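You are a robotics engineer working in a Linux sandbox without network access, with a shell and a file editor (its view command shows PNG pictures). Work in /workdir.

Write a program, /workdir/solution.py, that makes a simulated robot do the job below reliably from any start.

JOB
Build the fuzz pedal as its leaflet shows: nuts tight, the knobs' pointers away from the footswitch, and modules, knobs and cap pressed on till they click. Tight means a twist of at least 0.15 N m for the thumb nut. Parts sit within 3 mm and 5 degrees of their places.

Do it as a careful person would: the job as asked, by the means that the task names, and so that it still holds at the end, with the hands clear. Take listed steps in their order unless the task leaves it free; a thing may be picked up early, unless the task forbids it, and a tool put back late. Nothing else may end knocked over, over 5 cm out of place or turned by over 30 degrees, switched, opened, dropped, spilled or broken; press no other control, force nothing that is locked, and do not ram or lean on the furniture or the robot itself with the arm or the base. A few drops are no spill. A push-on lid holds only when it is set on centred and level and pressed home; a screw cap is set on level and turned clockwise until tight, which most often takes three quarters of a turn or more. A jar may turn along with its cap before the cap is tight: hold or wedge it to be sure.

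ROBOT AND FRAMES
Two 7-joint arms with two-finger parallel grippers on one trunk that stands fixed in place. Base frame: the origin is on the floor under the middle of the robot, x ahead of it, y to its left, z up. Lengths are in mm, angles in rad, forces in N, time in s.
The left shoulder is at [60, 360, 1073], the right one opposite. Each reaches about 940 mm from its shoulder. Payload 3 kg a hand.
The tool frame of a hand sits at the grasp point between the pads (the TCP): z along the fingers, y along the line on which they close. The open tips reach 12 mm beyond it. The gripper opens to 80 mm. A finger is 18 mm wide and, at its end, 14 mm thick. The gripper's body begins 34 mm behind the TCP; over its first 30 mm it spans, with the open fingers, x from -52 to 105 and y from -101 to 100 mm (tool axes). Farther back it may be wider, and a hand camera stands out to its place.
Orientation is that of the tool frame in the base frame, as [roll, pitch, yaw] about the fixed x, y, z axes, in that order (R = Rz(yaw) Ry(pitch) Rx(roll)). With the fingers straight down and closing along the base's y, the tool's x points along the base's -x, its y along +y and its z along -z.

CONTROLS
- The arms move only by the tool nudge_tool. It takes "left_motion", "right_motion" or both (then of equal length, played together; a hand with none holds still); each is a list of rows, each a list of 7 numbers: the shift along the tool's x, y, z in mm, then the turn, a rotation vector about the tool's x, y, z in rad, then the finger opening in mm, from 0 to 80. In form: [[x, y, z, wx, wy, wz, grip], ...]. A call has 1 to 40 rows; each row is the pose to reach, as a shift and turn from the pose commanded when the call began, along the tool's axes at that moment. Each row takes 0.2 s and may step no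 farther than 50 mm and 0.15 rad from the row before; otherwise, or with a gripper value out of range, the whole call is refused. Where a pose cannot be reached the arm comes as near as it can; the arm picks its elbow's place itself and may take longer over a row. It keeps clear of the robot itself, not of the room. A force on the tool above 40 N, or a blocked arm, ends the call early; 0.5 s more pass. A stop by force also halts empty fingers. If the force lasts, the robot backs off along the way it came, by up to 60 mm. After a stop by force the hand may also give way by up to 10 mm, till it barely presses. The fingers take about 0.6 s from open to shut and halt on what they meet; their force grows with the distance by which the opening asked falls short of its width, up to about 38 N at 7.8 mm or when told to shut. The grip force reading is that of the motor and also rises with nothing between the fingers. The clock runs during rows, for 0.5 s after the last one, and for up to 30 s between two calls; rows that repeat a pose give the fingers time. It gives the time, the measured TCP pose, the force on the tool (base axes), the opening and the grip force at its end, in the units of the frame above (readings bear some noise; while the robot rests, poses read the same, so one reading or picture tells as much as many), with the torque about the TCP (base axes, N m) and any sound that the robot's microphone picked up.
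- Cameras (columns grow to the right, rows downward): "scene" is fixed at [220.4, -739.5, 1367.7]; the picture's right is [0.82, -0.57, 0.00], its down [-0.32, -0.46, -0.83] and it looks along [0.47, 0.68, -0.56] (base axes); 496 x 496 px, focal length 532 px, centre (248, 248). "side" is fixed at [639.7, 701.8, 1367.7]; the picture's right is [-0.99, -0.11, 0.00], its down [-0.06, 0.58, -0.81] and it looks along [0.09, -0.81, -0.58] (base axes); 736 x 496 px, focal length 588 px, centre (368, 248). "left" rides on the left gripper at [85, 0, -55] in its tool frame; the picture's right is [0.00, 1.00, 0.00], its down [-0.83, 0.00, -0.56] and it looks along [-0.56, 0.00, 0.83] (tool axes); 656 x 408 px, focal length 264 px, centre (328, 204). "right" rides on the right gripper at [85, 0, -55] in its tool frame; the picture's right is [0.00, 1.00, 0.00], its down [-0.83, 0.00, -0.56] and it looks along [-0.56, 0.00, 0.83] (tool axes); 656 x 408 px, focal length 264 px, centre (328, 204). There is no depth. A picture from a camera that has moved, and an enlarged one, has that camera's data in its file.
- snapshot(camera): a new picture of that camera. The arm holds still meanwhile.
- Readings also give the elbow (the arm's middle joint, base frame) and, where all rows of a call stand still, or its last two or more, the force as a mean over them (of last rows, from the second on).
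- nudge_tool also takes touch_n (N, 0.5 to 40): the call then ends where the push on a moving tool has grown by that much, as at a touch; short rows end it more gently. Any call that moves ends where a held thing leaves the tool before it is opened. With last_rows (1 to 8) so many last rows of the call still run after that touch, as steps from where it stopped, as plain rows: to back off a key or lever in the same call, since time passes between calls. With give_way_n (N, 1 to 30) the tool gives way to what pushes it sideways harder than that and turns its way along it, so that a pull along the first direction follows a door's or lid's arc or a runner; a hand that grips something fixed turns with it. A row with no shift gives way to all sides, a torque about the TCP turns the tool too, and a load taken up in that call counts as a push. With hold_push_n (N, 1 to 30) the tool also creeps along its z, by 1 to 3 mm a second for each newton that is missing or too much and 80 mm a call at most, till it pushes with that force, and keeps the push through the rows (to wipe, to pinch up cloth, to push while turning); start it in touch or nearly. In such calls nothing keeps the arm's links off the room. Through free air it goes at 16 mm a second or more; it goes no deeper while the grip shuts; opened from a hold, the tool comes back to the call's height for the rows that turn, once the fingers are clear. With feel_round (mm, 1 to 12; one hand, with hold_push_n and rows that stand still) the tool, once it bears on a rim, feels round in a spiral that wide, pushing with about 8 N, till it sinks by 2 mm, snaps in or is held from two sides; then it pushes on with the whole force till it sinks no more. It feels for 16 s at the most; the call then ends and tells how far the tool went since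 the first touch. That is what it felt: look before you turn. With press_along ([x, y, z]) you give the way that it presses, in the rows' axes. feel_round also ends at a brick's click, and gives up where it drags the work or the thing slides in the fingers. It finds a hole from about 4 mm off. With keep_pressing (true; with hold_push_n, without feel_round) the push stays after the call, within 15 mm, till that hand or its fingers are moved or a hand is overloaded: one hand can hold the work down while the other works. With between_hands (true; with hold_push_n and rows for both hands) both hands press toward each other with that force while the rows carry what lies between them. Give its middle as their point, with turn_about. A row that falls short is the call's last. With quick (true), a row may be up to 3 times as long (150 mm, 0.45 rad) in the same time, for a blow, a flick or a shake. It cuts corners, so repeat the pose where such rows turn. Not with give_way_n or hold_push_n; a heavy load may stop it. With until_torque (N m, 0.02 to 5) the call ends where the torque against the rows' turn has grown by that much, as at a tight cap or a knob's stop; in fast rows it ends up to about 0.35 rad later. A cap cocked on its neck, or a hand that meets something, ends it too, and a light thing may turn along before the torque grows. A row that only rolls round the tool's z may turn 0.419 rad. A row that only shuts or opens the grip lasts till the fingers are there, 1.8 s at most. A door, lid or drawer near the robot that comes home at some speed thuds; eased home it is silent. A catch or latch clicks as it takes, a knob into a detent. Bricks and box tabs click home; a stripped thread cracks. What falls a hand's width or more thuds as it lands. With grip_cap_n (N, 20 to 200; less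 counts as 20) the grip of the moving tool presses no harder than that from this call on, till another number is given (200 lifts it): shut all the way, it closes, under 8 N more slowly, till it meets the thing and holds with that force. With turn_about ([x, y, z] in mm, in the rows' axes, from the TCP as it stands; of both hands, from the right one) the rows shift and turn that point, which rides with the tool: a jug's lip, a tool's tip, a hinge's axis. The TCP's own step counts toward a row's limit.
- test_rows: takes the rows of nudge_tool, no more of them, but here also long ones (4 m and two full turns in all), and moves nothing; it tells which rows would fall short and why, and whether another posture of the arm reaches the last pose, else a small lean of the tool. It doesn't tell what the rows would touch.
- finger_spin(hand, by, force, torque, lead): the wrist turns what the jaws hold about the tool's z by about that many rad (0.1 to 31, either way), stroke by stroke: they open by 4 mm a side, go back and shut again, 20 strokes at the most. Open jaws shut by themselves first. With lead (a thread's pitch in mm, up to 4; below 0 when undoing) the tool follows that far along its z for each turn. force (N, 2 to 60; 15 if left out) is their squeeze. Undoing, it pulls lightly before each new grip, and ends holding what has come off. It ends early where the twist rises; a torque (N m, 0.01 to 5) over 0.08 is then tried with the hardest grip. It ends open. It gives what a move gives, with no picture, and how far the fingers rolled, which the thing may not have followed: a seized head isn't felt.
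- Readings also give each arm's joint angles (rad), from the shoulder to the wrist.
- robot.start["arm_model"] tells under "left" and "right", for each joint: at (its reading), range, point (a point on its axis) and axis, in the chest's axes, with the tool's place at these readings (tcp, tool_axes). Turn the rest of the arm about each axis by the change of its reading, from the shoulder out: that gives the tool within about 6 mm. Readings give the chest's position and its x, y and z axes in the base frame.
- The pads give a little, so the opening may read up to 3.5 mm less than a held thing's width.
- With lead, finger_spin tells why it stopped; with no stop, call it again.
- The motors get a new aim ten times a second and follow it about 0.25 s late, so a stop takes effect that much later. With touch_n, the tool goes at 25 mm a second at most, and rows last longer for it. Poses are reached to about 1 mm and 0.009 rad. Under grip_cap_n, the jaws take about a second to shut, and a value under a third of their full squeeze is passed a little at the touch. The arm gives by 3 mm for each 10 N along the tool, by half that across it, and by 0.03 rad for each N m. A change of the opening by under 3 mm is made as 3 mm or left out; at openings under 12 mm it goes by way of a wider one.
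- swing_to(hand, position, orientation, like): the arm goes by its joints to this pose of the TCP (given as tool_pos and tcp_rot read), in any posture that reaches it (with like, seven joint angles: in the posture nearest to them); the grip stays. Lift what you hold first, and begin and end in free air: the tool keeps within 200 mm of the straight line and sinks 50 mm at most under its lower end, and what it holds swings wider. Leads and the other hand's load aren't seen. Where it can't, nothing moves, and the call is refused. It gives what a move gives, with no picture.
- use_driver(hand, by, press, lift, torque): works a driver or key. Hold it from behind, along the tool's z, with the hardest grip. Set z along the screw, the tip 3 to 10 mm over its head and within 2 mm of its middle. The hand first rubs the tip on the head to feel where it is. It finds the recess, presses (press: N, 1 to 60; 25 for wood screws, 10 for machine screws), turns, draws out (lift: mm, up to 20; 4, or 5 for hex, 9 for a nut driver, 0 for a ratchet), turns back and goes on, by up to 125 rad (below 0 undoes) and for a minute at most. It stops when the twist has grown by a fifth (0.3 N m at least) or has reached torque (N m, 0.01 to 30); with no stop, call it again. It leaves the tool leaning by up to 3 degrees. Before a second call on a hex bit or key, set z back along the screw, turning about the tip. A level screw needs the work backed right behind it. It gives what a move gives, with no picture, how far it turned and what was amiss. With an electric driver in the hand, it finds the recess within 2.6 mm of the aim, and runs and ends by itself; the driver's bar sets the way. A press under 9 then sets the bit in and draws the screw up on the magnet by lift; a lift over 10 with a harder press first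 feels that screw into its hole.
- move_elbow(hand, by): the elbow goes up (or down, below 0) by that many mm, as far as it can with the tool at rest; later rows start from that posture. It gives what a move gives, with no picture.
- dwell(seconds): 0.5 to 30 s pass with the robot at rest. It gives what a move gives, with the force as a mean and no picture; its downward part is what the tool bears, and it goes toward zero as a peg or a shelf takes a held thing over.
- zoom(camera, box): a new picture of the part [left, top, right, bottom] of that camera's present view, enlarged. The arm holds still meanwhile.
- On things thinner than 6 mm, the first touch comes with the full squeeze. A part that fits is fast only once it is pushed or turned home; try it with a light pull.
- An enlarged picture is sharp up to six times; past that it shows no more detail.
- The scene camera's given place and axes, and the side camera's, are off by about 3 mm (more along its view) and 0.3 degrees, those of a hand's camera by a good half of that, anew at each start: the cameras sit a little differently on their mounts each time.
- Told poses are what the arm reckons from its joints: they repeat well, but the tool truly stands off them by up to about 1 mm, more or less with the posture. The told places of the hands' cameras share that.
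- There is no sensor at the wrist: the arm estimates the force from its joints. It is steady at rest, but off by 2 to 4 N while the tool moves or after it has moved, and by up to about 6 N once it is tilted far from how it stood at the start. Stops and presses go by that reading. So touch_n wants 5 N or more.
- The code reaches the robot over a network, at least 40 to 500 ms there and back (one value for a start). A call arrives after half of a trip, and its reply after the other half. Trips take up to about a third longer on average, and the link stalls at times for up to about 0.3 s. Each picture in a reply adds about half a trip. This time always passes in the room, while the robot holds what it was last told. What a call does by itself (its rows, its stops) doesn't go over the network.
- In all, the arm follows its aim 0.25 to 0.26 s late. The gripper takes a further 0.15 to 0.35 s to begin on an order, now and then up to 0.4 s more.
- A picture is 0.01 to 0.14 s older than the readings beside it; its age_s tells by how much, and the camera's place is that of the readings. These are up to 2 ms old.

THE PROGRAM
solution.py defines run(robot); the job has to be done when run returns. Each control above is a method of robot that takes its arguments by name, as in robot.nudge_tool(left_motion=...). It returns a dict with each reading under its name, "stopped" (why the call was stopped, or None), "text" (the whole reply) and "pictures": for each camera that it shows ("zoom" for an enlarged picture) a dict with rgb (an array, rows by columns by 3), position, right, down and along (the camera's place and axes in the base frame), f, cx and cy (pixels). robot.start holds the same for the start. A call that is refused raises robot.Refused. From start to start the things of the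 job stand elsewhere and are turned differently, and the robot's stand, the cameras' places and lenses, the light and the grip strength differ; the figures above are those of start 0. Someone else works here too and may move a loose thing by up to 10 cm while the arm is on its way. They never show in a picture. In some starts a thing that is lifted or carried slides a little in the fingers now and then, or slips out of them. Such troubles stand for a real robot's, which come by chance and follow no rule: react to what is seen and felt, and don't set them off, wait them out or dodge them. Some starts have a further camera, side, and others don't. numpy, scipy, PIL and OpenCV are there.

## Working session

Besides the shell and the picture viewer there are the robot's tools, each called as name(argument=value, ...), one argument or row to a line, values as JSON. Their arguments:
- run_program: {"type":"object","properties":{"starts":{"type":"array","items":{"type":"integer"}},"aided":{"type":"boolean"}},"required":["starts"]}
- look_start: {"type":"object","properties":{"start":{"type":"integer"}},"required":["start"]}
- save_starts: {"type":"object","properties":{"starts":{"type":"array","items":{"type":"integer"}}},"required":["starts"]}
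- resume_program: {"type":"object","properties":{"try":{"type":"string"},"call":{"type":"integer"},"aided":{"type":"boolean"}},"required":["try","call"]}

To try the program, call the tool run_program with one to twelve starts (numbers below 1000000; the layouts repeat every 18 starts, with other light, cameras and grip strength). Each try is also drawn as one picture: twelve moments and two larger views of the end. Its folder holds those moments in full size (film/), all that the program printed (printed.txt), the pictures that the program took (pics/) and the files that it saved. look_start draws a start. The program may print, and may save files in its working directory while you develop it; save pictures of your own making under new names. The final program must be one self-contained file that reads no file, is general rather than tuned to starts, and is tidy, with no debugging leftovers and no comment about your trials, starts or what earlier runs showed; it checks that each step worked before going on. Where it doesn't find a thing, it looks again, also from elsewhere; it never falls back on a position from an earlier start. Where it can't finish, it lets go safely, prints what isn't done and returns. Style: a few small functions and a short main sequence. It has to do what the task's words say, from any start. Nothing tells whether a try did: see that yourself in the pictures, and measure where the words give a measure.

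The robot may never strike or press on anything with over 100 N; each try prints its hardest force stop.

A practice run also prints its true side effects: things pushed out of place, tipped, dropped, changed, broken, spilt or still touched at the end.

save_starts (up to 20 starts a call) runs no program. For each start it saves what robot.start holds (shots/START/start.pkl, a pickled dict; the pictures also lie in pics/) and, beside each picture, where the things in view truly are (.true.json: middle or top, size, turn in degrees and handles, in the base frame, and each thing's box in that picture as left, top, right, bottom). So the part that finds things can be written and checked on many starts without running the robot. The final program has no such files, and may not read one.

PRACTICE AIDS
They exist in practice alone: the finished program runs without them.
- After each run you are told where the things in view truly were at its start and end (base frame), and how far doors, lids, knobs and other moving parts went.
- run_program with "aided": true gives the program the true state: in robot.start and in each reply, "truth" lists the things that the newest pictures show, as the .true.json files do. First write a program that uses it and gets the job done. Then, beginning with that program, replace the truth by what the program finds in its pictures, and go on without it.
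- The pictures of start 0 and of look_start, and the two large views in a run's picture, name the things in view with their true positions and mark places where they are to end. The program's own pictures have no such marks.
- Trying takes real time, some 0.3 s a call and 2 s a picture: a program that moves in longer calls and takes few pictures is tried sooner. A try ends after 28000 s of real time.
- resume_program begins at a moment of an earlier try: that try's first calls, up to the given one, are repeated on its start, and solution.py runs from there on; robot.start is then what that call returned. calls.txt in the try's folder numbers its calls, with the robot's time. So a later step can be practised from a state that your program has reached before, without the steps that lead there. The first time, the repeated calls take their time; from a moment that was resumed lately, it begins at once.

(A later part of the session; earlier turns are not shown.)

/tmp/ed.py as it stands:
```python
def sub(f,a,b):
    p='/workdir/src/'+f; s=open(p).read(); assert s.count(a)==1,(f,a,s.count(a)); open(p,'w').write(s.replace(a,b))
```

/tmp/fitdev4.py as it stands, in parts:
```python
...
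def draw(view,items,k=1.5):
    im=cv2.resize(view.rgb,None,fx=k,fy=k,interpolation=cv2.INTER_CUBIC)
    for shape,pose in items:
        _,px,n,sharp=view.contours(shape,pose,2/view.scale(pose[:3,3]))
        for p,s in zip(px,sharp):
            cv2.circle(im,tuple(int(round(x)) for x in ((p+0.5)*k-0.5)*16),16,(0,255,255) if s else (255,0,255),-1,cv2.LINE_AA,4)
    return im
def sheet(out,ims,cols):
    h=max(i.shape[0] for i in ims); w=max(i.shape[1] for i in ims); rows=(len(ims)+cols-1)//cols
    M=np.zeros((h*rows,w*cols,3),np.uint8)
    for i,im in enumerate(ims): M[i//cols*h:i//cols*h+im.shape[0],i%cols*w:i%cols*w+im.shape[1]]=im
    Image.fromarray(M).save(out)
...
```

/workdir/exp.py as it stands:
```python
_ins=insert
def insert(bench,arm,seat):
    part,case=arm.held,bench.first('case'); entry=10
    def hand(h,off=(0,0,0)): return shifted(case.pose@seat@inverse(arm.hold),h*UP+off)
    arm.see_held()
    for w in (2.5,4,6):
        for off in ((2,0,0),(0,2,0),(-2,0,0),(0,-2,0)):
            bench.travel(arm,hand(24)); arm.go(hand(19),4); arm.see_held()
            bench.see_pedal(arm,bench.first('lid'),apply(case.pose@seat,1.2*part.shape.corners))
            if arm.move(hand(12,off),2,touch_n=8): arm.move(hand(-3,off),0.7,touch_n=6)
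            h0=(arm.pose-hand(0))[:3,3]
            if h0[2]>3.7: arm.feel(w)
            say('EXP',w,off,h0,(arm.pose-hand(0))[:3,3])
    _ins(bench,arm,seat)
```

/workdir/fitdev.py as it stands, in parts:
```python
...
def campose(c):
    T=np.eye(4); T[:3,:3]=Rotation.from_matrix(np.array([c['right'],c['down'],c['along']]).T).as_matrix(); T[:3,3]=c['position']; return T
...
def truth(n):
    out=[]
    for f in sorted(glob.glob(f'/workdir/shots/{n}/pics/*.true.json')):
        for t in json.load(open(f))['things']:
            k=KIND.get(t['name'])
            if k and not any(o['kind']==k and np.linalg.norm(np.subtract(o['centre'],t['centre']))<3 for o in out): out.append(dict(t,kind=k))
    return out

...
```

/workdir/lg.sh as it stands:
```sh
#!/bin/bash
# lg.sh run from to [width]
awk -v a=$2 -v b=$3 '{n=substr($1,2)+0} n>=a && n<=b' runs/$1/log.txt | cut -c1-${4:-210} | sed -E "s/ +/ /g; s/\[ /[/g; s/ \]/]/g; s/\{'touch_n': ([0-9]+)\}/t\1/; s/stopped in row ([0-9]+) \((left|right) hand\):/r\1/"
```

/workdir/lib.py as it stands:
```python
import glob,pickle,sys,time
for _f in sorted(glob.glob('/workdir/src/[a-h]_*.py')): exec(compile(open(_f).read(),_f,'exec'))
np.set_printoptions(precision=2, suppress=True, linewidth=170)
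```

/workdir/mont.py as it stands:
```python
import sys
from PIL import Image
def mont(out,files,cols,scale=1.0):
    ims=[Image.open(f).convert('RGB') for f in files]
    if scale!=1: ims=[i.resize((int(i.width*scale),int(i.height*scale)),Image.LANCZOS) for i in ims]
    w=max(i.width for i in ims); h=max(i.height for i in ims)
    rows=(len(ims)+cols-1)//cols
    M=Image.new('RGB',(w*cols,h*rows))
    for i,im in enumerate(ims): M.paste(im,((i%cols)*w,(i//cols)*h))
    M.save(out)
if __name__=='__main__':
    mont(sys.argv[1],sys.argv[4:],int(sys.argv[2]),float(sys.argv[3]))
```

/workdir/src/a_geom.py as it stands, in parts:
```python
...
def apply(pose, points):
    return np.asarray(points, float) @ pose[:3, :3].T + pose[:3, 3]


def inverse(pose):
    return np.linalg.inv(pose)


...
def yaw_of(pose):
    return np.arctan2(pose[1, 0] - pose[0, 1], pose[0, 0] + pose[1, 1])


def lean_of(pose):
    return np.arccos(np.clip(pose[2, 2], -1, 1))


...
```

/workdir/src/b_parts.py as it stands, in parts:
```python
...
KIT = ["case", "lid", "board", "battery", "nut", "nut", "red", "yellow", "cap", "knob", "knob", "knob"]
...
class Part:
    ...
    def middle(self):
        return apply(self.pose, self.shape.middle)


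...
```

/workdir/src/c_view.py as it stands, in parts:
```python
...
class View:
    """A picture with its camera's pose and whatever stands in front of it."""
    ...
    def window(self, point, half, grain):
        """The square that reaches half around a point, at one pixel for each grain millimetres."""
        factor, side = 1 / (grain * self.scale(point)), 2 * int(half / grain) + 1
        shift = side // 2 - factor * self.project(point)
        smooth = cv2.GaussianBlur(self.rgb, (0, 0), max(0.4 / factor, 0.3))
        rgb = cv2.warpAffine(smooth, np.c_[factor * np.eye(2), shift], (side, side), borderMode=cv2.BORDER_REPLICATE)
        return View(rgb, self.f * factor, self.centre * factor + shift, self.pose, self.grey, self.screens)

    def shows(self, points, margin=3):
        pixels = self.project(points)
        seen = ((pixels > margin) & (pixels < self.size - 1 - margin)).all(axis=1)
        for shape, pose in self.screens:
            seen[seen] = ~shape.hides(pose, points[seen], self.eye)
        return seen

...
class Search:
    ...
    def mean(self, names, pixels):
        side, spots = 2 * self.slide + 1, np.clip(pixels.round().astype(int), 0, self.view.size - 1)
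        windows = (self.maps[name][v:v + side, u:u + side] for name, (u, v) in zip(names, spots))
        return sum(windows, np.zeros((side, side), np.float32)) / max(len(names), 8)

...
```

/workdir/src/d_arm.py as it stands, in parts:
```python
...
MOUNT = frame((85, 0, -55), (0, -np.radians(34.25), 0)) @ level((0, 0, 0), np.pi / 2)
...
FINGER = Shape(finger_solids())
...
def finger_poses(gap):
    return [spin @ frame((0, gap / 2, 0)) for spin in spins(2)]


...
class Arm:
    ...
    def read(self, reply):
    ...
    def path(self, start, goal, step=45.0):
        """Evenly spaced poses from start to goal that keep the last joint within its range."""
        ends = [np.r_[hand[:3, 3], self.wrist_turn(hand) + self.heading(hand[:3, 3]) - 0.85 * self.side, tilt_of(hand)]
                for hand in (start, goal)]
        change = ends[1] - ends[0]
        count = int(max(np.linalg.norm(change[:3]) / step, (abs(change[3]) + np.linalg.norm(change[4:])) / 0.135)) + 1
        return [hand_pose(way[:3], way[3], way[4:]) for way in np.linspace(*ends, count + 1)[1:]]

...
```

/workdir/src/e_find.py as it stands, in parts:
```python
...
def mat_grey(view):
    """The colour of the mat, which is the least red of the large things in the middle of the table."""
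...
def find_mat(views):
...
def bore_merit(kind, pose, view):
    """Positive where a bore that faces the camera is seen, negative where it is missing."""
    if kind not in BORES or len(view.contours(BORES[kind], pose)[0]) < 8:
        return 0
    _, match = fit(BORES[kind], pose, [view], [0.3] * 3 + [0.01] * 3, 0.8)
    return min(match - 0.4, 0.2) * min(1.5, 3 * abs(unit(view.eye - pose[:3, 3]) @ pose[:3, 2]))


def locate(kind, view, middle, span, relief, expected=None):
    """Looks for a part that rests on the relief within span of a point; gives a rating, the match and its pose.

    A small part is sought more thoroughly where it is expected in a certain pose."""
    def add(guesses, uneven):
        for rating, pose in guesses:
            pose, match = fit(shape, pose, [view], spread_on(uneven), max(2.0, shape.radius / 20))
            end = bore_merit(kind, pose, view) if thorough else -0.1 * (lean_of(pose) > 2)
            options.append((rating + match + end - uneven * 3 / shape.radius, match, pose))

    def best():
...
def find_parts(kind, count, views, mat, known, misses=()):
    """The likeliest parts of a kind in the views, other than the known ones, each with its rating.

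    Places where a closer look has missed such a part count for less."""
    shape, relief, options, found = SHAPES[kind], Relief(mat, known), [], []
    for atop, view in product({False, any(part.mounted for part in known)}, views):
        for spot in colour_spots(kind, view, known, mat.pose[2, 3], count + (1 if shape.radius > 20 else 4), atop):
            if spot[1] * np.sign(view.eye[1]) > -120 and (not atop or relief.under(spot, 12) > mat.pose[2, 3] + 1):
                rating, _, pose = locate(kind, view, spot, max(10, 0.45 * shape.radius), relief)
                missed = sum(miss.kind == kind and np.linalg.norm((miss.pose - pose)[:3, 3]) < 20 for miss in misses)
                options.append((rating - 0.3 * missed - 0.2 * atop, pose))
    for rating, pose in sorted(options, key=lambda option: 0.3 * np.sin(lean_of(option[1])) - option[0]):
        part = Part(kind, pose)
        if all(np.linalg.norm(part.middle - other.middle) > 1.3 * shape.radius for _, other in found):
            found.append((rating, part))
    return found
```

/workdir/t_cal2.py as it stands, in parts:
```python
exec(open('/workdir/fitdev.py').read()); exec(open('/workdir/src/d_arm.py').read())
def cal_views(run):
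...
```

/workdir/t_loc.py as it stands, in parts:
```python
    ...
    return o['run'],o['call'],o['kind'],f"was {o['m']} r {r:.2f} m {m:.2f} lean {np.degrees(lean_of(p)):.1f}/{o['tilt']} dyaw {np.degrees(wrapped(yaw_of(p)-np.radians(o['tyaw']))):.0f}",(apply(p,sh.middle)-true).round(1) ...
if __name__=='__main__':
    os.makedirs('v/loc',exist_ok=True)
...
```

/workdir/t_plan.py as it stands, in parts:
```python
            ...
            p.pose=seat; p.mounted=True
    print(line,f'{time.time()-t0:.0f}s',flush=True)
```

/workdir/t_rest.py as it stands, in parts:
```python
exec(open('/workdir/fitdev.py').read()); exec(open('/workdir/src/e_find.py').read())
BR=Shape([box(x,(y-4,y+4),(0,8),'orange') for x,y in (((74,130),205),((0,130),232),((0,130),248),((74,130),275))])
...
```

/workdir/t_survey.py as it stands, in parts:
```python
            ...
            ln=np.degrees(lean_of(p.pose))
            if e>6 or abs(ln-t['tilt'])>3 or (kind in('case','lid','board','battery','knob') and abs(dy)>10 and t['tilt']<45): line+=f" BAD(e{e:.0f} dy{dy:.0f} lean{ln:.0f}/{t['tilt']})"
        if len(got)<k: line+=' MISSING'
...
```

```bash
cd /workdir; ./lg.sh 049_start26 605 614 190; ./lg.sh 048_start26 605 617 190;  D=runs/049_start26/o; python mont.py v/a.jpg 2 1 $D/0610_cap.jpg "$D/0611_shut case.jpg"  "runs/048_start26/o/0614_shut case.jpg" runs/048_start26/o/0613_cap.jpg
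```

```text
[605 1232s] r 2 [633.03 -181.54 762.26] e [0. 0. 0.1] [-0. -0. -0.] F [-1. -0.6 0.2] g 0.0 22.4 q 
[605 1232s] TOOK right w 24.1 cost 0.01 tilt 0.00 final
[606 1232s] refind cap m 0.89/2 [632.61 -181.88 746.86] yaw -122.3 lean 0.1 d [0.52 0.04 0.01] [0.1 -0.1 -0.] | T [-0.4 -0.9 -1.6] yaw -22 tilt 0
[607 1234s] r 7 [632.32 -182. 828.16] e [-0.4 -0.4 -0.44] [-0. 0. 0.] F [1. 1. -1.6] g 0.0 22.4 q 
[608 1236s] r 7 [653.92 12. 834.16] e [-0.43 0.04 0.48] [5. -0. -4.] F [-0.4 -0.2 -1.3] g 0.0 22.4 q 
[609 1238s] r 4 [653.82 11.7 829.56] e [-0.53 -0.26 0.88] [5. -0. -4.] F [0. -0.1 -1.5] g 0.0 22.4 q 
[610 1238s] refind cap m 0.97/1 [654.34 11.45 814.1] yaw -120.5 lean 0.5 d [0.04 -0.04 0.02] [0.3 -0. -0.] | T [-0.6 -0.6 -1.3] yaw -21 tilt 0
[611 1238s] refind shut case m 0.84/2 [691.42 11.58 787.] yaw 0.1 lean 0.1 d [0.21 0.04 -0.02] [0. -0. 0.3] | T [-0.6 -1.4 -19.7] yaw 0 tilt 0
[612 1240s] r 7 [656.14 12.01 821.78] e [-0.39 0.1 0.14] [0. -3. -2.] F [-0.3 1. -1.9] g 0.0 22.4 t8 q 
[613 1244s] r 24 [656.64 12.41 817.98] e [0.11 0.5 11.34] [0. -3. -2.] F [0. 1. -0.7] g 0.0 22.4 t6 r12 TOUCH q 
[614 1252s] FEEL 2.5 [-2.2 2.8 -7.8] F [-1.6 -2.7 0.6] the right tool went since the first touch: [-2.2, 3.0, -7.3] | r2 it sank and bears again, or is held f
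[614 1252s] EXP 2.5 (2, 0, 0) [2.11 0.5 8.34] [-0.09 3.3 0.54]
[605 1233s] r 2 [632. -182.98 762.43] e [0.1 0. 0.] [0. 0. 0.] F [-1.1 -0.2 -1.5] g 0.0 22.9 q 
[605 1233s] TOOK right w 24.1 cost 0.01 tilt 0.00 final
[606 1233s] refind cap m 0.82/2 [631.79 -182.54 746.77] yaw -120.8 lean 0.1 d [0.18 0.3 -0.] [0.1 -0.1 -0.] | T [-0.2 -0.5 -1.7] yaw -8 tilt 0
[607 1235s] r 7 [631.97 -182.87 828.54] e [0.1 0.3 -0.1] [-0. 0. -0.] F [-1.5 0.7 -2.5] g 0.0 22.9 q 
[608 1237s] r 7 [654.07 11.13 834.04] e [-0.23 0.1 0.38] [3. -4. -4.] F [-0.2 0.8 -2.3] g 0.0 22.9 q 
[609 1237s] refind cap m 0.89/2 [654.3 11.83 818.79] yaw -120.4 lean 0.4 d [0.02 -0.03 0.] [0.2 0. -0.] | T [0.3 -0.2 -0.7] yaw -8 tilt 0
[610 1237s] refind shut case m 0.68/2 [691.37 11.62 787.07] yaw -0.3 lean 0.1 d [0.16 0.09 0.05] [0. -0. -0.2] | T [-0.6 -1.4 -19.7] yaw 0 tilt 0
[611 1240s] r 3 [654.43 10.67 834.15] e [-0. -0.61 0.45] [6. -2. -1.] F [-0.3 1.1 -2.4] g 0.0 22.9 q 
[612 1241s] r 4 [654.83 11.27 828.75] e [0.4 -0.01 0.05] [-4. 2. -1.] F [0.7 0.4 -1.9] g 0.0 22.9 t8 q 
[613 1241s] refind cap m 0.89/2 [654.32 12.01 813.18] yaw -120.4 lean 0.2 d [-0. -0. 0.01] [0.2 0. -0.] | T [-0.7 -1. -1.3] yaw -8 tilt 1
[614 1241s] refind shut case m 0.86/2 [691.24 11.78 787.03] yaw 0.1 lean 0.1 d [-0.13 0.16 -0.04] [0. -0. 0.4] | T [-0.8 -1.2 -19.7] yaw 0 tilt 0
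[615 1244s] r 6 [654.4 11.31 822.05] e [0.09 0.13 0.4] [-2. 2. -0.] F [1.7 0.8 -0.4] g 0.0 22.9 t8 q 
[616 1249s] r 24 [654.8 11.61 809.75] e [0.49 0.43 3.1] [-1. -0. -0.] F [0.5 -0.3 -0.3] g 0.0 22.9 t6 r24 TOUCH q 
[616 1249s] INSERTED cap [-0.6 0.22 0.1] yaw -0.0 lean 0.1
[617 1253s] r 40 [654.9 12.21 807.55] e [0.1 0.6 37.8] [0. -0. 0.] F [1. -0.7 -2.1] g 0.0 22.9 t24 heard: snap | r15 TOUCH q 
```

View /workdir/v/a.jpg

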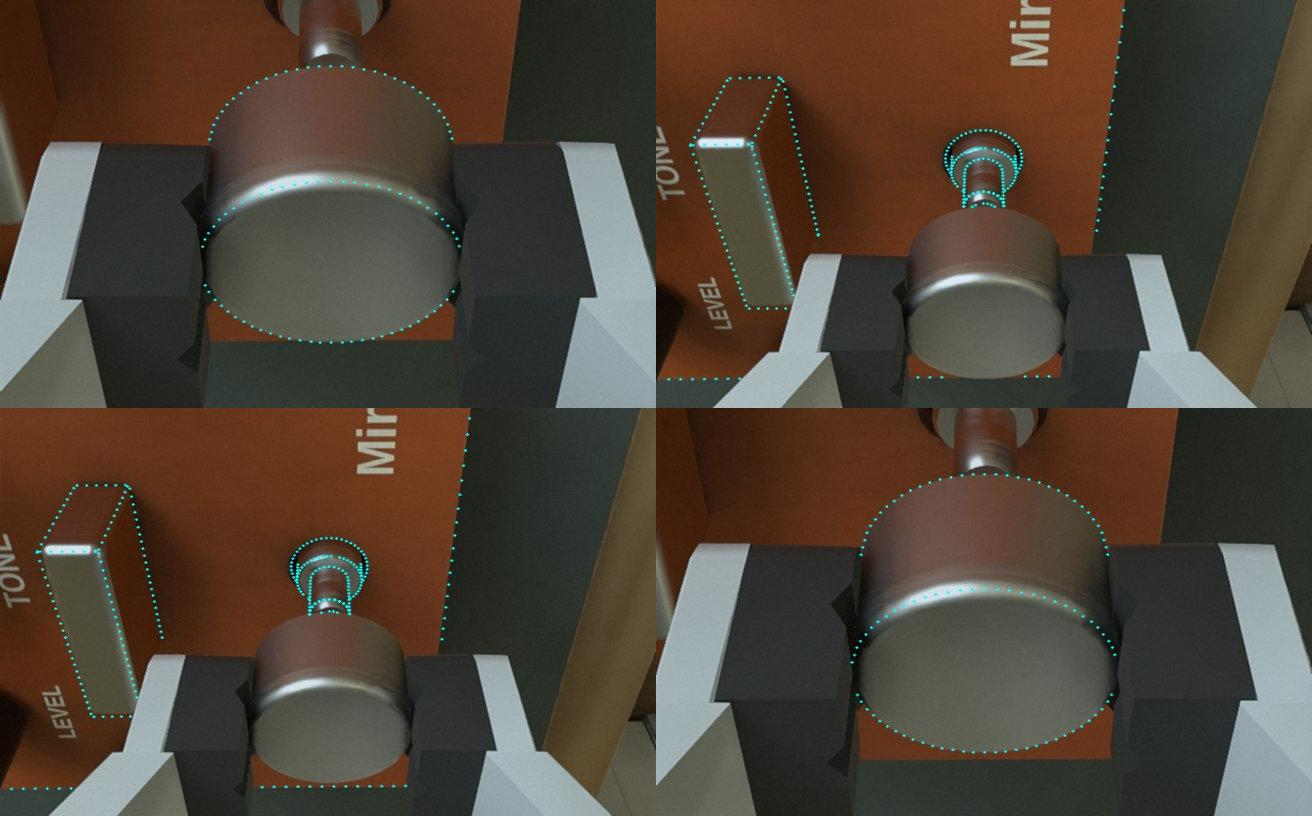

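```bash
cd /workdir; cat > /tmp/d.py <<'E'
exec(open('/workdir/lib.py').read())
import re
def load(f):
    h=open(f,'rb')
    while True:
        try: yield pickle.load(h)
        except EOFError: return
def view(d): return View(cv2.imdecode(d['jpg'],1),d['f'],d['centre'],d['cam'],d['grey'],[(FINGER if a=='FINGER' else SHAPES[a],b) for a,b in d['screens']])
for run in sys.argv[1:]:
    L=open(f'runs/{run}/log.txt').read().split('\n'); arm={}; a=None
    for l in L:
        m=re.match(r'\[(\d+) \d+s\] +([lr]) \d+ ',l)
        if m: a=m.group(2)
        m=re.match(r'\[(\d+) ',l)
        if m: arm[int(m.group(1))]=a
    R={}
    for d in load(f'runs/{run}/fits.pkl'):
        if d['what']=='refind' and d['shape'] in('case','shut case'):
            v=view(d); sh=SHAPES[d['shape']]; p,m=fit(sh,d['pose'],[v],PEDAL_SPREAD,1.5)
            q,m2=fit(sh,p,[v],[2,2,2,.0007,.0007,.02],1.5); base=39*(d['shape']!='case')
            R.setdefault((arm[d['call']],d['shape'],'wide' if v.f<500 else 'near'),[]).append((p[2,3]-base,q[2,3]-base,m2-m))
    print(run)
    for k,x in sorted(R.items()): x=np.array(x); print('  ',k,len(x),'held',x[:,0].mean().round(2),'free',x[:,1].mean().round(2),'sd',x[:,1].std().round(2),'dm',x[:,2].mean().round(2))
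    Z={}
    for l in L:
        m=re.match(r'\[(\d+) \d+s\] +fit (nut|knob|cap|red|yellow|battery) .*T \[\s*(\S+)\s+(\S+)\s+([^\s\]]+)',l)
        if m: Z.setdefault(arm[int(m.group(1))],[]).append(m.group(2)[0]+m.group(5))
    print('  ',Z)
E
python /tmp/d.py 048_start26 048_start20 046_start57 039_start43 039_start42 039_start45 039_start51 2>&1 | tr -d "'"
```

```text
048_start26
   (l, case, near) 1 held 748.08 free 747.65 sd 0.0 dm 0.03
   (l, case, wide) 8 held 748.06 free 748.03 sd 0.19 dm 0.02
   (l, shut case, near) 4 held 747.73 free 748.22 sd 0.2 dm 0.02
   (l, shut case, wide) 8 held 747.87 free 748.41 sd 0.5 dm 0.08
   (r, case, wide) 5 held 747.56 free 747.7 sd 0.56 dm 0.05
   (r, shut case, near) 2 held 748.03 free 748.11 sd 0.2 dm -0.02
   (r, shut case, wide) 3 held 748.02 free 747.89 sd 0.04 dm 0.02
   {r: [r-0.5, y-0.7, c-0.9, c-1.3, y-1., y-0.1, y-1.2, y-0., k-0.9, c-0.2, c-1.2, c-0.5], l: [n0.2, n-1.1, n-0.8, n-0.7, c-0.1, b-1.3, r0.1, n0.3, n0.8, n-0.3, n0.4, k-0.9, k-0.6]}
048_start20
   (l, case, near) 1 held 747.47 free 747.93 sd 0.0 dm 0.03
   (l, case, wide) 8 held 747.74 free 747.75 sd 0.6 dm 0.01
   (r, case, wide) 5 held 747.61 free 747.44 sd 0.94 dm 0.0
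   (r, shut case, near) 10 held 747.83 free 747.87 sd 0.46 dm -0.0
   (r, shut case, wide) 15 held 747.74 free 747.78 sd 0.39 dm 0.03
   {l: [n0.6, b0.1, b-0.8, r0.2, y0.3, y-0., y0.2, y0.6], r: [n-0.4, r-1., n-0.8, n-1.5, c-0.6, c-1.3, k-1.1, k-0.6, y-1.1, n-0.4, n-0.9, n-0.4, k-0.8, k-0.7, k-1.3, k-1., k-1.4, c-0.6, c-1.5, c-1.3, c-0.9]}
046_start57
   (l, case, near) 1 held 748.26 free 748.13 sd 0.0 dm -0.01
   (l, case, wide) 11 held 748.22 free 748.21 sd 0.1 dm 0.01
   (l, shut case, near) 2 held 748.23 free 748.2 sd 0.11 dm -0.0
   (l, shut case, wide) 5 held 748.27 free 748.74 sd 0.26 dm 0.06
   (r, case, wide) 3 held 748.09 free 747.24 sd 0.33 dm 0.06
   (r, shut case, near) 4 held 748.27 free 748.35 sd 0.61 dm 0.0
   (r, shut case, wide) 6 held 748.24 free 748.28 sd 0.3 dm 0.02
   {l: [r0., b-0.4, r0.6, r0.7, r0.6, y0.1, y0.6, y0.2, y0.3, n0.7, n0.9, k-0.4], r: [n-0.4, k-1.1, k-1.3, c-1.1, c-0.9]}
039_start43
   (l, case, near) 1 held 748.05 free 747.89 sd 0.0 dm -0.0
   (l, case, wide) 14 held 747.96 free 748.05 sd 0.18 dm 0.0
   (l, shut case, near) 5 held 748.24 free 747.98 sd 0.38 dm 0.03
   (l, shut case, wide) 8 held 748.27 free 748.57 sd 0.55 dm 0.05
   (r, shut case, near) 6 held 748.22 free 748.26 sd 0.44 dm 0.03
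   (r, shut case, wide) 9 held 748.14 free 748.27 sd 0.45 dm 0.05
   {l: [y0.1, c0.1, k0.6, b-0.8, r-0.2, r0.9, r-0.2, r0.3, y0.7, y-0.1, y0.5, n1., n0.3, k0.5, c0.2, c0.1], r: [k0.6, k0.9, k0.4, c0.2]}
039_start42
   (l, case, near) 1 held 747.86 free 747.87 sd 0.0 dm 0.01
   (l, case, wide) 5 held 747.97 free 747.99 sd 0.15 dm 0.01
   (l, shut case, near) 2 held 747.76 free 748.53 sd 0.59 dm 0.07
   (l, shut case, wide) 3 held 747.76 free 748.29 sd 0.18 dm 0.09
   (r, case, wide) 7 held 747.71 free 748.27 sd 1.29 dm 0.03
   (r, shut case, near) 4 held 747.94 free 747.88 sd 0.49 dm 0.01
   (r, shut case, wide) 9 held 747.99 free 748.2 sd 0.22 dm 0.03
   {l: [r-0.1, k0.1, y0.2, b0.2, r-0.1, n0.4, n0.5, k0.8], r: [r0.2, y-0.6, n-0.1, k0.3, k0.8, c0.1, c-0., c-0.6]}
039_start45
   (l, case, near) 1 held 746.25 free 746.96 sd 0.0 dm 0.06
   (l, case, wide) 7 held 746.69 free 746.93 sd 0.58 dm 0.05
   (l, shut case, near) 2 held 747.04 free 746.28 sd 0.81 dm 0.01
   (l, shut case, wide) 2 held 747.1 free 747.41 sd 0.55 dm 0.12
   (r, case, wide) 7 held 746.64 free 747.37 sd 1.12 dm 0.05
   (r, shut case, near) 4 held 747.0 free 747.03 sd 0.26 dm 0.01
   (r, shut case, wide) 10 held 747.03 free 747.4 sd 0.32 dm 0.06
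   {l: [c-1.1, r-0.7, y-1.1, b-1.6, r-0.7, r-0., r-0.4, r-1., y-1.6, n-0.4, c-0.5], r: [y-1.5, y-0.7, y-0.8, n-1.6, k-0.6, k-1.1, k-0.9, k-1.3]}
039_start51
   (l, case, near) 1 held 747.86 free 747.77 sd 0.0 dm -0.0
   (l, case, wide) 11 held 747.88 free 747.78 sd 0.18 dm 0.04
   (l, shut case, near) 1 held 747.52 free 748.03 sd 0.0 dm 0.05
   (l, shut case, wide) 2 held 747.48 free 747.87 sd 0.3 dm 0.05
   (r, case, wide) 3 held 747.69 free 747.82 sd 1.14 dm 0.05
   (r, shut case, near) 3 held 747.48 free 746.77 sd 0.09 dm 0.03
   (r, shut case, wide) 4 held 747.53 free 747.33 sd 0.23 dm 0.05
   {r: [n-0.8, n-0.5, n-0.9, n-0.4, k-0.4, k-1.4, k-0.9, k-1.1, k-0.6, k-0.9, k-0.9, k-0.4, k-0.7, k-1.3, k-1., k-0.5, k-0.7, k-0.8, k-0.4, k-0.5, k-0.6, k-1.1, k-0.5, k-1.4, k-0.8, k-0.5, k-0.9, k-0.6, k-0.8, k-0.9], l: [b-0.8, r0.2, r0.1, r-0.1, r0.3, y-0.4, y0.1, y0., y-0.4, y-0.4, y0.3, k0.7]}
```

```bash
cd /workdir; rm exp.py; cat runs/042_start57/pics/006_zoom.json | head -c 700; echo; cat > t_rsurvey.py <<'E'
exec(open('/workdir/fitdev.py').read()); exec(open('/workdir/src/d_arm.py').read()); exec(open('/workdir/src/e_find.py').read())
import time,os
def rviews(run):
    fs=sorted(glob.glob(f'/workdir/runs/{run}/pics/*.json')); fs=[f for f in fs if 'true' not in f and not os.path.basename(f).startswith('000')]; out=[]
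    for i,f in enumerate(fs):
        if f.endswith(('left.json','right.json')) and len(out)<2:
            J=[json.load(open(g)) for g in fs[i:i+5]]; I=[np.array(Image.open(g[:-4]+'png').convert('RGB')) for g in fs[i:i+5]]
            boxes = [(left, top, left + 246, top + 153) for top in (27, 180) for left in (82, 328)]
            ev=[t*(I[0][b:d,a:c].mean((0,1))/t.mean((0,1))) for t,(a,b,c,d) in zip(I[1:],boxes)]
            rgb=np.vstack([np.hstack(ev[:2]),np.hstack(ev[2:])]).clip(0,255).astype(np.uint8); c=J[1]; c=c.get('camera_data',c); T=campose(c); hand=T@inverse(MOUNT)
            v=View(rgb,c['f'],(c['cx']-.5,c['cy']-.5),T,None,[(FINGER,hand@p) for p in finger_poses(80)]); v.grey=mat_grey(v); out.append(v)
    return out
if __name__=='__main__':
  for run in sys.argv[1:]:
    n=int(run.split('start')[1])%18; t0=time.time(); views=rviews(run); T=truth(n)
    mat=find_mat(views); known=[]; line=f'{run} L{n}'
    for kind in dict.fromkeys(KIT):
        k=KIT.count(kind); got=find_parts(kind,k,views,mat,known); line+=' '+kind[:3]
        for r,p in got[:k]:
            known.append(p); mid=p.middle; ts=[t for t in T if t['kind']==kind]
            if kind in('knob','cap','nut'): line+=f' {r:.2f}'
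            if not ts: continue
            t=min(ts,key=lambda t:np.linalg.norm(mid-t['centre'])); e=np.linalg.norm((mid-t['centre'])[:2]); dy=(np.degrees(yaw_of(p.pose))-t['yaw']-90+180)%360-180
            ln=np.degrees(lean_of(p.pose))
            if e>9 or abs(ln-t['tilt'])>15 or (kind in('case','lid','board','battery') and abs(dy)>10 and t['tilt']<45): line+=f" BAD(e{e:.0f} dy{dy:.0f} lean{ln:.0f}/{t['tilt']})"
        if len(got)<k: line+=' MISSING'
        line+=f' [{got[k][0]:.2f} {np.degrees(lean_of(got[k][1].pose)):.0f}]' if len(got)>k and kind in('knob','cap','nut') else ''
    print(line.replace('cas lid boa bat ','').replace('red yel ',''),f'{time.time()-t0:.0f}s',flush=True)
E
python t_rsurvey.py 048_start26
```

```text
{"position": [679.5, 240.3, 1152.9], "right": [0.0013, -1.0, 0.003], "down": [-1.0, -0.0013, -0.0028], "along": [0.0028, -0.003, -1.0], "f": 703.9, "cx": 656.0, "cy": 472.0, "age_s": 0.019}
048_start26 L8 nut 1.98 1.93 [1.45 0] cap 1.75 [1.80 104] kno 2.03 1.89 1.93 [1.14 131] 19s
```

```bash
cd /workdir; R=($(ls runs | grep -E "^(038|039|042)_")); echo ${#R[@]}; (python t_rsurvey.py ${R[@]:0:21} > o1.txt 2>&1 & python t_rsurvey.py ${R[@]:21} > o2.txt 2>&1; wait); cat o1.txt o2.txt | sed 's/_start/_/; s/ [0-9]*s$//'
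```

```text
36
038_36 L0 nut 1.97 1.96 [1.46 90] cap 1.85 [1.54 85] kno 2.27 1.88 1.72 [1.52 93]
038_37 L1 nut 2.06 1.98 [1.38 90] cap 1.88 [2.08 108] kno 2.07 1.62 1.55 [1.19 9]
038_38 L2 nut 2.26 2.03 [1.47 90] cap 1.96 [1.21 73] kno 2.13 1.94 1.71 [1.57 94]
038_44 L8 nut 1.96 1.94 [1.45 0] cap 1.78 [1.73 85] kno 2.16 1.86 1.67 BAD(e5 dy9 lean0/28) [0.85 90]
038_45 L9 nut 2.01 1.95 [1.43 90] cap 1.79 [1.19 85] kno 1.77 1.54 1.65 [1.38 103]
038_47 L11 nut 2.09 2.03 [1.43 90] cap 1.75 [0.79 0] kno 2.03 1.86 1.63 [1.10 84]
038_48 L12 nut 2.03 1.84 [1.40 90] cap 1.93 [0.85 85] kno 2.15 1.98 1.81 [1.17 88]
038_49 L13 nut 2.04 1.99 [1.47 90] cap 1.98 [1.11 85] kno 2.02 1.86 1.59 [1.67 91]
038_50 L14 nut 2.03 1.93 [1.40 90] cap 1.89 [0.97 85] kno 1.92 1.80 1.55 [1.46 90]
038_51 L15 nut 1.98 1.97 [1.42 90] red BAD(e4 dy175 lean26/90) yel cap 1.88 [0.96 0] kno 2.08 1.97 1.73 [1.15 99]
038_52 L16 nut 2.15 1.87 [1.58 90] cap 2.14 [1.30 78] kno 1.74 1.62 1.46 [1.19 0]
038_53 L17 nut 2.11 1.94 [1.49 0] cap 1.70 [0.92 0] kno 1.93 1.82 1.68 [1.51 89]
039_37 L1 nut 2.09 2.00 [1.41 90] cap 1.94 [1.27 85] kno 2.04 1.63 1.56 [1.42 90]
039_39 L3 nut 2.12 2.11 [1.38 90] cap 1.74 [1.31 85] kno 2.03 1.87 1.54 [1.52 104]
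039_40 L4 nut 2.13 1.97 [1.38 90] cap 1.70 [0.80 85] kno 1.97 1.80 1.70 [1.32 94]
039_41 L5 nut 1.98 1.90 [1.55 90] cap 1.93 [1.16 0] kno 2.07 1.69 1.51 [1.14 99]
039_42 L6 nut 2.12 2.07 [1.35 90] cap 1.95 [1.47 85] kno 2.04 1.59 1.52 [1.32 81]
039_43 L7 nut 2.10 2.06 [1.59 90] cap 1.68 [1.03 85] kno 2.03 2.01 1.82 [1.50 90]
039_44 L8 nut 1.97 1.95 [1.46 0] cap 1.71 [1.75 32] kno 2.15 1.86 1.66 BAD(e3 dy34 lean0/28) [1.02 90]
039_45 L9 nut 2.01 1.96 [1.43 90] cap 1.80 [1.20 85] kno 1.75 1.55 1.64 [1.35 90]
039_47 L11 nut 2.08 2.07 [1.42 90] cap 1.85 [1.15 94] kno 2.05 1.84 1.61 [0.79 0]
039_48 L12 nut 2.05 1.81 [1.39 90] cap 1.93 [1.78 76] kno 2.19 1.96 1.91 [1.26 88]
039_51 L15 nut 1.97 1.96 [1.41 90] cap 1.80 [0.94 0] kno 2.06 1.95 1.74 [1.14 100]
039_53 L17 nut 2.10 1.95 [1.51 90] cap 1.67 [1.19 83] kno 2.02 1.92 1.58 [1.53 89]
042_54 L0 BAD(e4 dy-0 lean90/0) nut 2.04 1.94 [1.41 90] cap 2.09 BAD(e257 dy-163 lean86/0) [1.70 0] kno 2.25 1.70 1.65 [1.69 93]
042_55 L1 nut 2.11 2.07 [1.45 90] cap 1.89 [1.58 85] kno 2.08 1.79 1.55 [1.44 79]
042_56 L2 nut 2.22 1.96 [1.36 90] BAD(e6 dy7 lean0/90) cap 1.93 [1.32 85] kno 1.84 1.62 1.57 [1.54 104]
042_57 L3 nut 2.07 2.02 [1.45 90] cap 1.73 [1.82 71] kno 1.92 1.81 1.63 [1.41 90]
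042_58 L4 nut 2.16 1.98 [1.47 0] cap 1.82 [1.05 0] kno 1.98 1.95 1.79 [1.27 97]
042_59 L5 nut 2.16 2.12 [1.57 90] cap 1.95 [0.97 85] kno 2.13 1.63 1.56 [1.52 89]
042_60 L6 nut 2.14 2.06 [1.46 90] cap 1.83 [1.61 85] kno 1.99 1.58 1.54 [1.46 88]
042_61 L7 nut 1.92 1.89 [1.59 90] cap 1.63 [1.59 85] kno 2.00 1.90 1.75 [1.51 90]
042_62 L8 nut 2.16 2.07 [1.48 0] cap 2.12 BAD(e132 dy162 lean109/0) [1.69 0] kno 2.13 1.94 1.94 [1.58 90]
042_63 L9 nut 1.99 1.93 [1.50 90] cap 1.83 [1.52 85] kno 1.86 1.68 1.66 [1.35 90]
042_64 L10 nut 1.96 1.88 [1.38 90] BAD(e2 dy-5 lean0/90) cap 1.75 [1.32 100] kno 1.82 1.79 1.46 [1.43 90]
042_65 L11 nut 1.91 1.86 [1.47 9] cap 2.05 [1.55 85] kno 1.94 1.87 1.72 [1.19 90]
```

```bash
cd /workdir; cat > /tmp/d.py <<'E'
__name__='x'; exec(open('/workdir/t_rsurvey.py').read())
ims=[]
for run,kind in [('042_start54','cap'),('042_start62','cap'),('038_start37','cap'),('042_start57','cap'),('039_start48','cap'),('039_start44','cap'),('042_start54','battery'),('048_start26','cap')]:
    views=rviews(run); mat=find_mat(views); known=[]
    for kd in dict.fromkeys(KIT):
        k=KIT.count(kd); got=find_parts(kd,k,views,mat,known); known+=[p for _,p in got[:k]]
        if kd==kind: break
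    for r,p in got[k-1:k+1]:
        view=views[int(p.middle[1]<0)]; w=view.window(p.middle,45,0.45); im=draw(w,[(p.shape,p.pose)],1); cv2.putText(im,f'{run[-2:]} {r:.2f} {p.middle.round()}',(3,14),0,0.4,(255,255,255)); ims.append(im)
sheet('v/a.png',ims,8)
E
python /tmp/d.py
```

```text
(no output)
```

View /workdir/v/a.png

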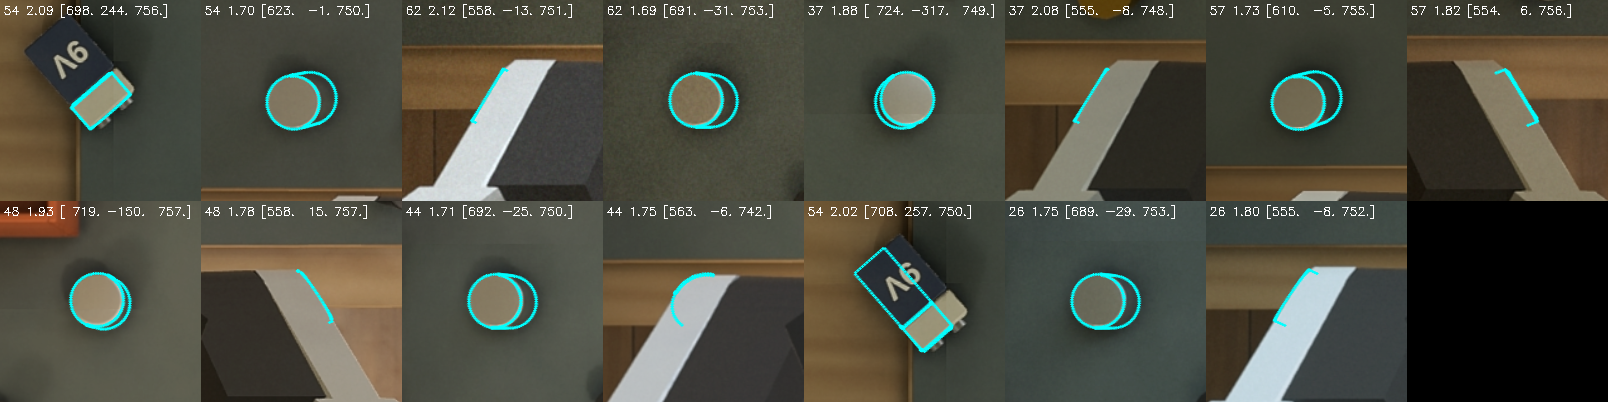

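```bash
cd /workdir; python - <<'E'
exec(open('/tmp/ed.py').read())
sub('e_find.py',"""            end = bore_merit(kind, pose, view) if thorough else -0.1 * (lean_of(pose) > 2)
            options.append((rating + match + end - uneven * 3 / shape.radius, match, pose))
""","""            rating += bore_merit(kind, pose, view) if thorough else -oddness(kind, pose)
            hidden = max(0, 0.7 - view.shows(apply(pose, shape.filling)).mean())
            options.append((rating + match - uneven * 3 / shape.radius - 2 * hidden, match, pose))
""")
sub('e_find.py','''def locate(''','''def oddness(kind, pose):
    """How unlikely it is that a part lies so: all but the modules mostly stand upright."""
    return 0 if kind in SOCKETS else 0.3 * np.sin(lean_of(pose)) + 0.1 * (lean_of(pose) > 2)


def locate(''')
sub('e_find.py',"key=lambda option: 0.3 * np.sin(lean_of(option[1])) - option[0])","key=lambda option: -option[0])")
E
R=($(ls runs | grep -E "^(038|039|042|048)_")); (python t_rsurvey.py ${R[@]:0:19} > o1.txt 2>&1 & python t_rsurvey.py ${R[@]:19} > o2.txt 2>&1; wait); cat o1.txt o2.txt | sed 's/_start/_/; s/ [0-9]*s$//'
```

```text
038_36 L0 nut 1.97 1.96 [1.20 180] cap 1.85 [0.82 0] kno 2.27 1.88 1.72 [1.22 93]
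038_37 L1 nut 2.06 1.98 [1.37 0] cap 1.88 [1.04 108] kno 2.06 1.61 1.55 [1.15 9]
038_38 L2 nut 2.26 2.03 [1.30 0] cap 1.96 [0.92 73] kno 2.13 1.94 1.71 [1.27 94]
038_44 L8 nut 1.96 1.94 [1.45 0] cap 1.78 [1.12 71] kno 2.16 1.86 1.67 BAD(e5 dy9 lean0/28) [0.72 0]
038_45 L9 nut 2.00 1.95 [1.42 0] cap 1.79 [0.90 85] kno 1.77 1.54 1.35 [1.08 103]
038_47 L11 nut 2.09 2.03 [1.15 180] cap 1.75 [0.60 85] kno 2.03 1.86 1.63 [0.81 0]
038_48 L12 nut 2.03 1.84 [1.20 0] cap 1.93 [0.51 85] kno 2.15 1.98 1.81 [0.95 18]
038_49 L13 nut 2.04 1.99 [1.43 0] cap 1.98 [0.53 85] kno 2.01 1.86 1.59 [1.37 91]
038_50 L14 nut 2.03 1.93 [1.26 0] cap 1.89 [0.67 85] kno 1.92 1.80 1.55 [1.16 90]
038_51 L15 nut 1.98 1.97 [1.36 0] cap 1.88 [0.85 0] kno 2.08 1.97 1.72 [0.85 99]
038_52 L16 nut 2.15 1.87 [1.49 0] cap 2.13 [1.01 78] kno 1.74 1.61 1.46 [1.19 0]
038_53 L17 nut 2.11 1.94 [1.49 0] cap 1.70 [0.60 85] kno 1.92 1.82 1.67 [1.21 89]
039_37 L1 nut 2.09 2.00 [1.35 0] cap 1.94 [0.82 0] kno 2.03 1.63 1.56 [1.12 90]
039_39 L3 nut 2.11 2.11 [1.37 0] cap 1.74 [0.59 85] kno 2.03 1.87 1.54 [1.23 104]
039_40 L4 nut 2.13 1.97 [1.37 0] cap 1.70 [0.25 0] kno 1.97 1.80 1.70 [1.04 0]
039_41 L5 nut 1.97 1.90 [1.42 0] cap 1.93 [0.67 85] kno 2.07 1.69 1.51 [0.84 99]
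039_42 L6 nut 2.12 2.07 [1.32 0] cap 1.95 [0.92 85] kno 2.04 1.59 1.52 [1.19 8]
039_43 L7 nut 2.10 2.06 [1.46 0] cap 1.68 [0.71 180] kno 2.03 2.01 1.82 [1.20 90]
039_44 L8 nut 1.97 1.95 [1.46 0] cap 1.71 [1.11 72] kno 2.15 1.86 1.66 BAD(e3 dy34 lean0/28) [0.77 0]
039_45 L9 nut 2.01 1.96 [1.37 0] cap 1.80 [0.90 85] kno 1.75 1.55 1.34 BAD(e3 dy167 lean0/87) [1.05 90]
039_47 L11 nut 2.08 2.07 [1.17 180] cap 1.85 [0.68 180] kno 2.05 1.84 1.61 [0.79 0]
039_48 L12 nut 2.05 1.81 [1.22 0] cap 1.93 [0.55 102] kno 2.19 1.96 1.91 [0.96 88]
039_51 L15 nut 1.97 1.96 [1.32 0] cap 1.80 [0.94 0] kno 2.06 1.95 1.74 [0.85 100]
039_53 L17 nut 2.10 1.95 [1.44 0] cap 1.66 [0.89 83] kno 2.02 1.92 1.58 [1.23 89]
042_54 L0 nut 2.04 1.94 [1.29 0] cap 1.70 [0.90 76] kno 2.25 1.69 1.65 [1.19 94]
042_55 L1 nut 2.11 2.07 [1.41 0] cap 1.89 [1.07 69] kno 2.08 1.78 1.55 [1.15 79]
042_56 L2 nut 2.22 1.96 [1.29 0] BAD(e2 dy-6 lean111/90) cap 1.93 [0.77 72] kno 1.84 1.62 1.57 [1.24 104]
042_57 L3 nut 2.07 2.02 [1.40 0] cap 1.73 [0.98 85] kno 1.92 1.81 1.63 [1.11 90]
042_58 L4 nut 2.16 1.98 [1.47 0] cap 1.82 [0.76 0] kno 1.98 1.95 1.79 [0.97 97]
042_59 L5 nut 2.16 2.12 [1.48 0] cap 1.95 [0.62 85] kno 2.13 1.63 1.56 [1.22 180]
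042_60 L6 nut 2.14 2.06 [1.27 0] cap 1.83 [0.90 84] kno 1.99 1.58 1.53 [1.16 88]
042_61 L7 nut 1.92 1.89 [1.44 0] cap 1.63 [0.94 0] kno 1.99 1.90 1.74 [1.21 90]
042_62 L8 nut 2.16 2.07 [1.48 0] cap 1.69 [1.16 84] kno 2.13 1.94 1.81 [1.28 90]
042_63 L9 nut 1.99 1.93 [1.43 0] cap 1.83 [0.95 85] kno 1.85 1.68 1.39 BAD(e5 dy-43 lean0/87) [1.05 90]
042_64 L10 nut 1.96 1.88 [1.36 0] cap 1.75 [1.03 100] kno 1.82 1.79 1.46 [1.17 0]
042_65 L11 nut 1.90 1.86 [1.42 9] cap 2.05 [0.59 85] kno 1.94 1.87 1.72 [0.89 90]
048_20 L2 nut 2.45 2.11 [1.31 0] cap 1.90 [0.93 74] kno 2.13 1.94 1.76 [1.26 104]
048_26 L8 nut 1.98 1.93 [1.45 0] cap 1.75 [1.10 84] kno 2.03 1.89 1.80 [0.83 100]
```

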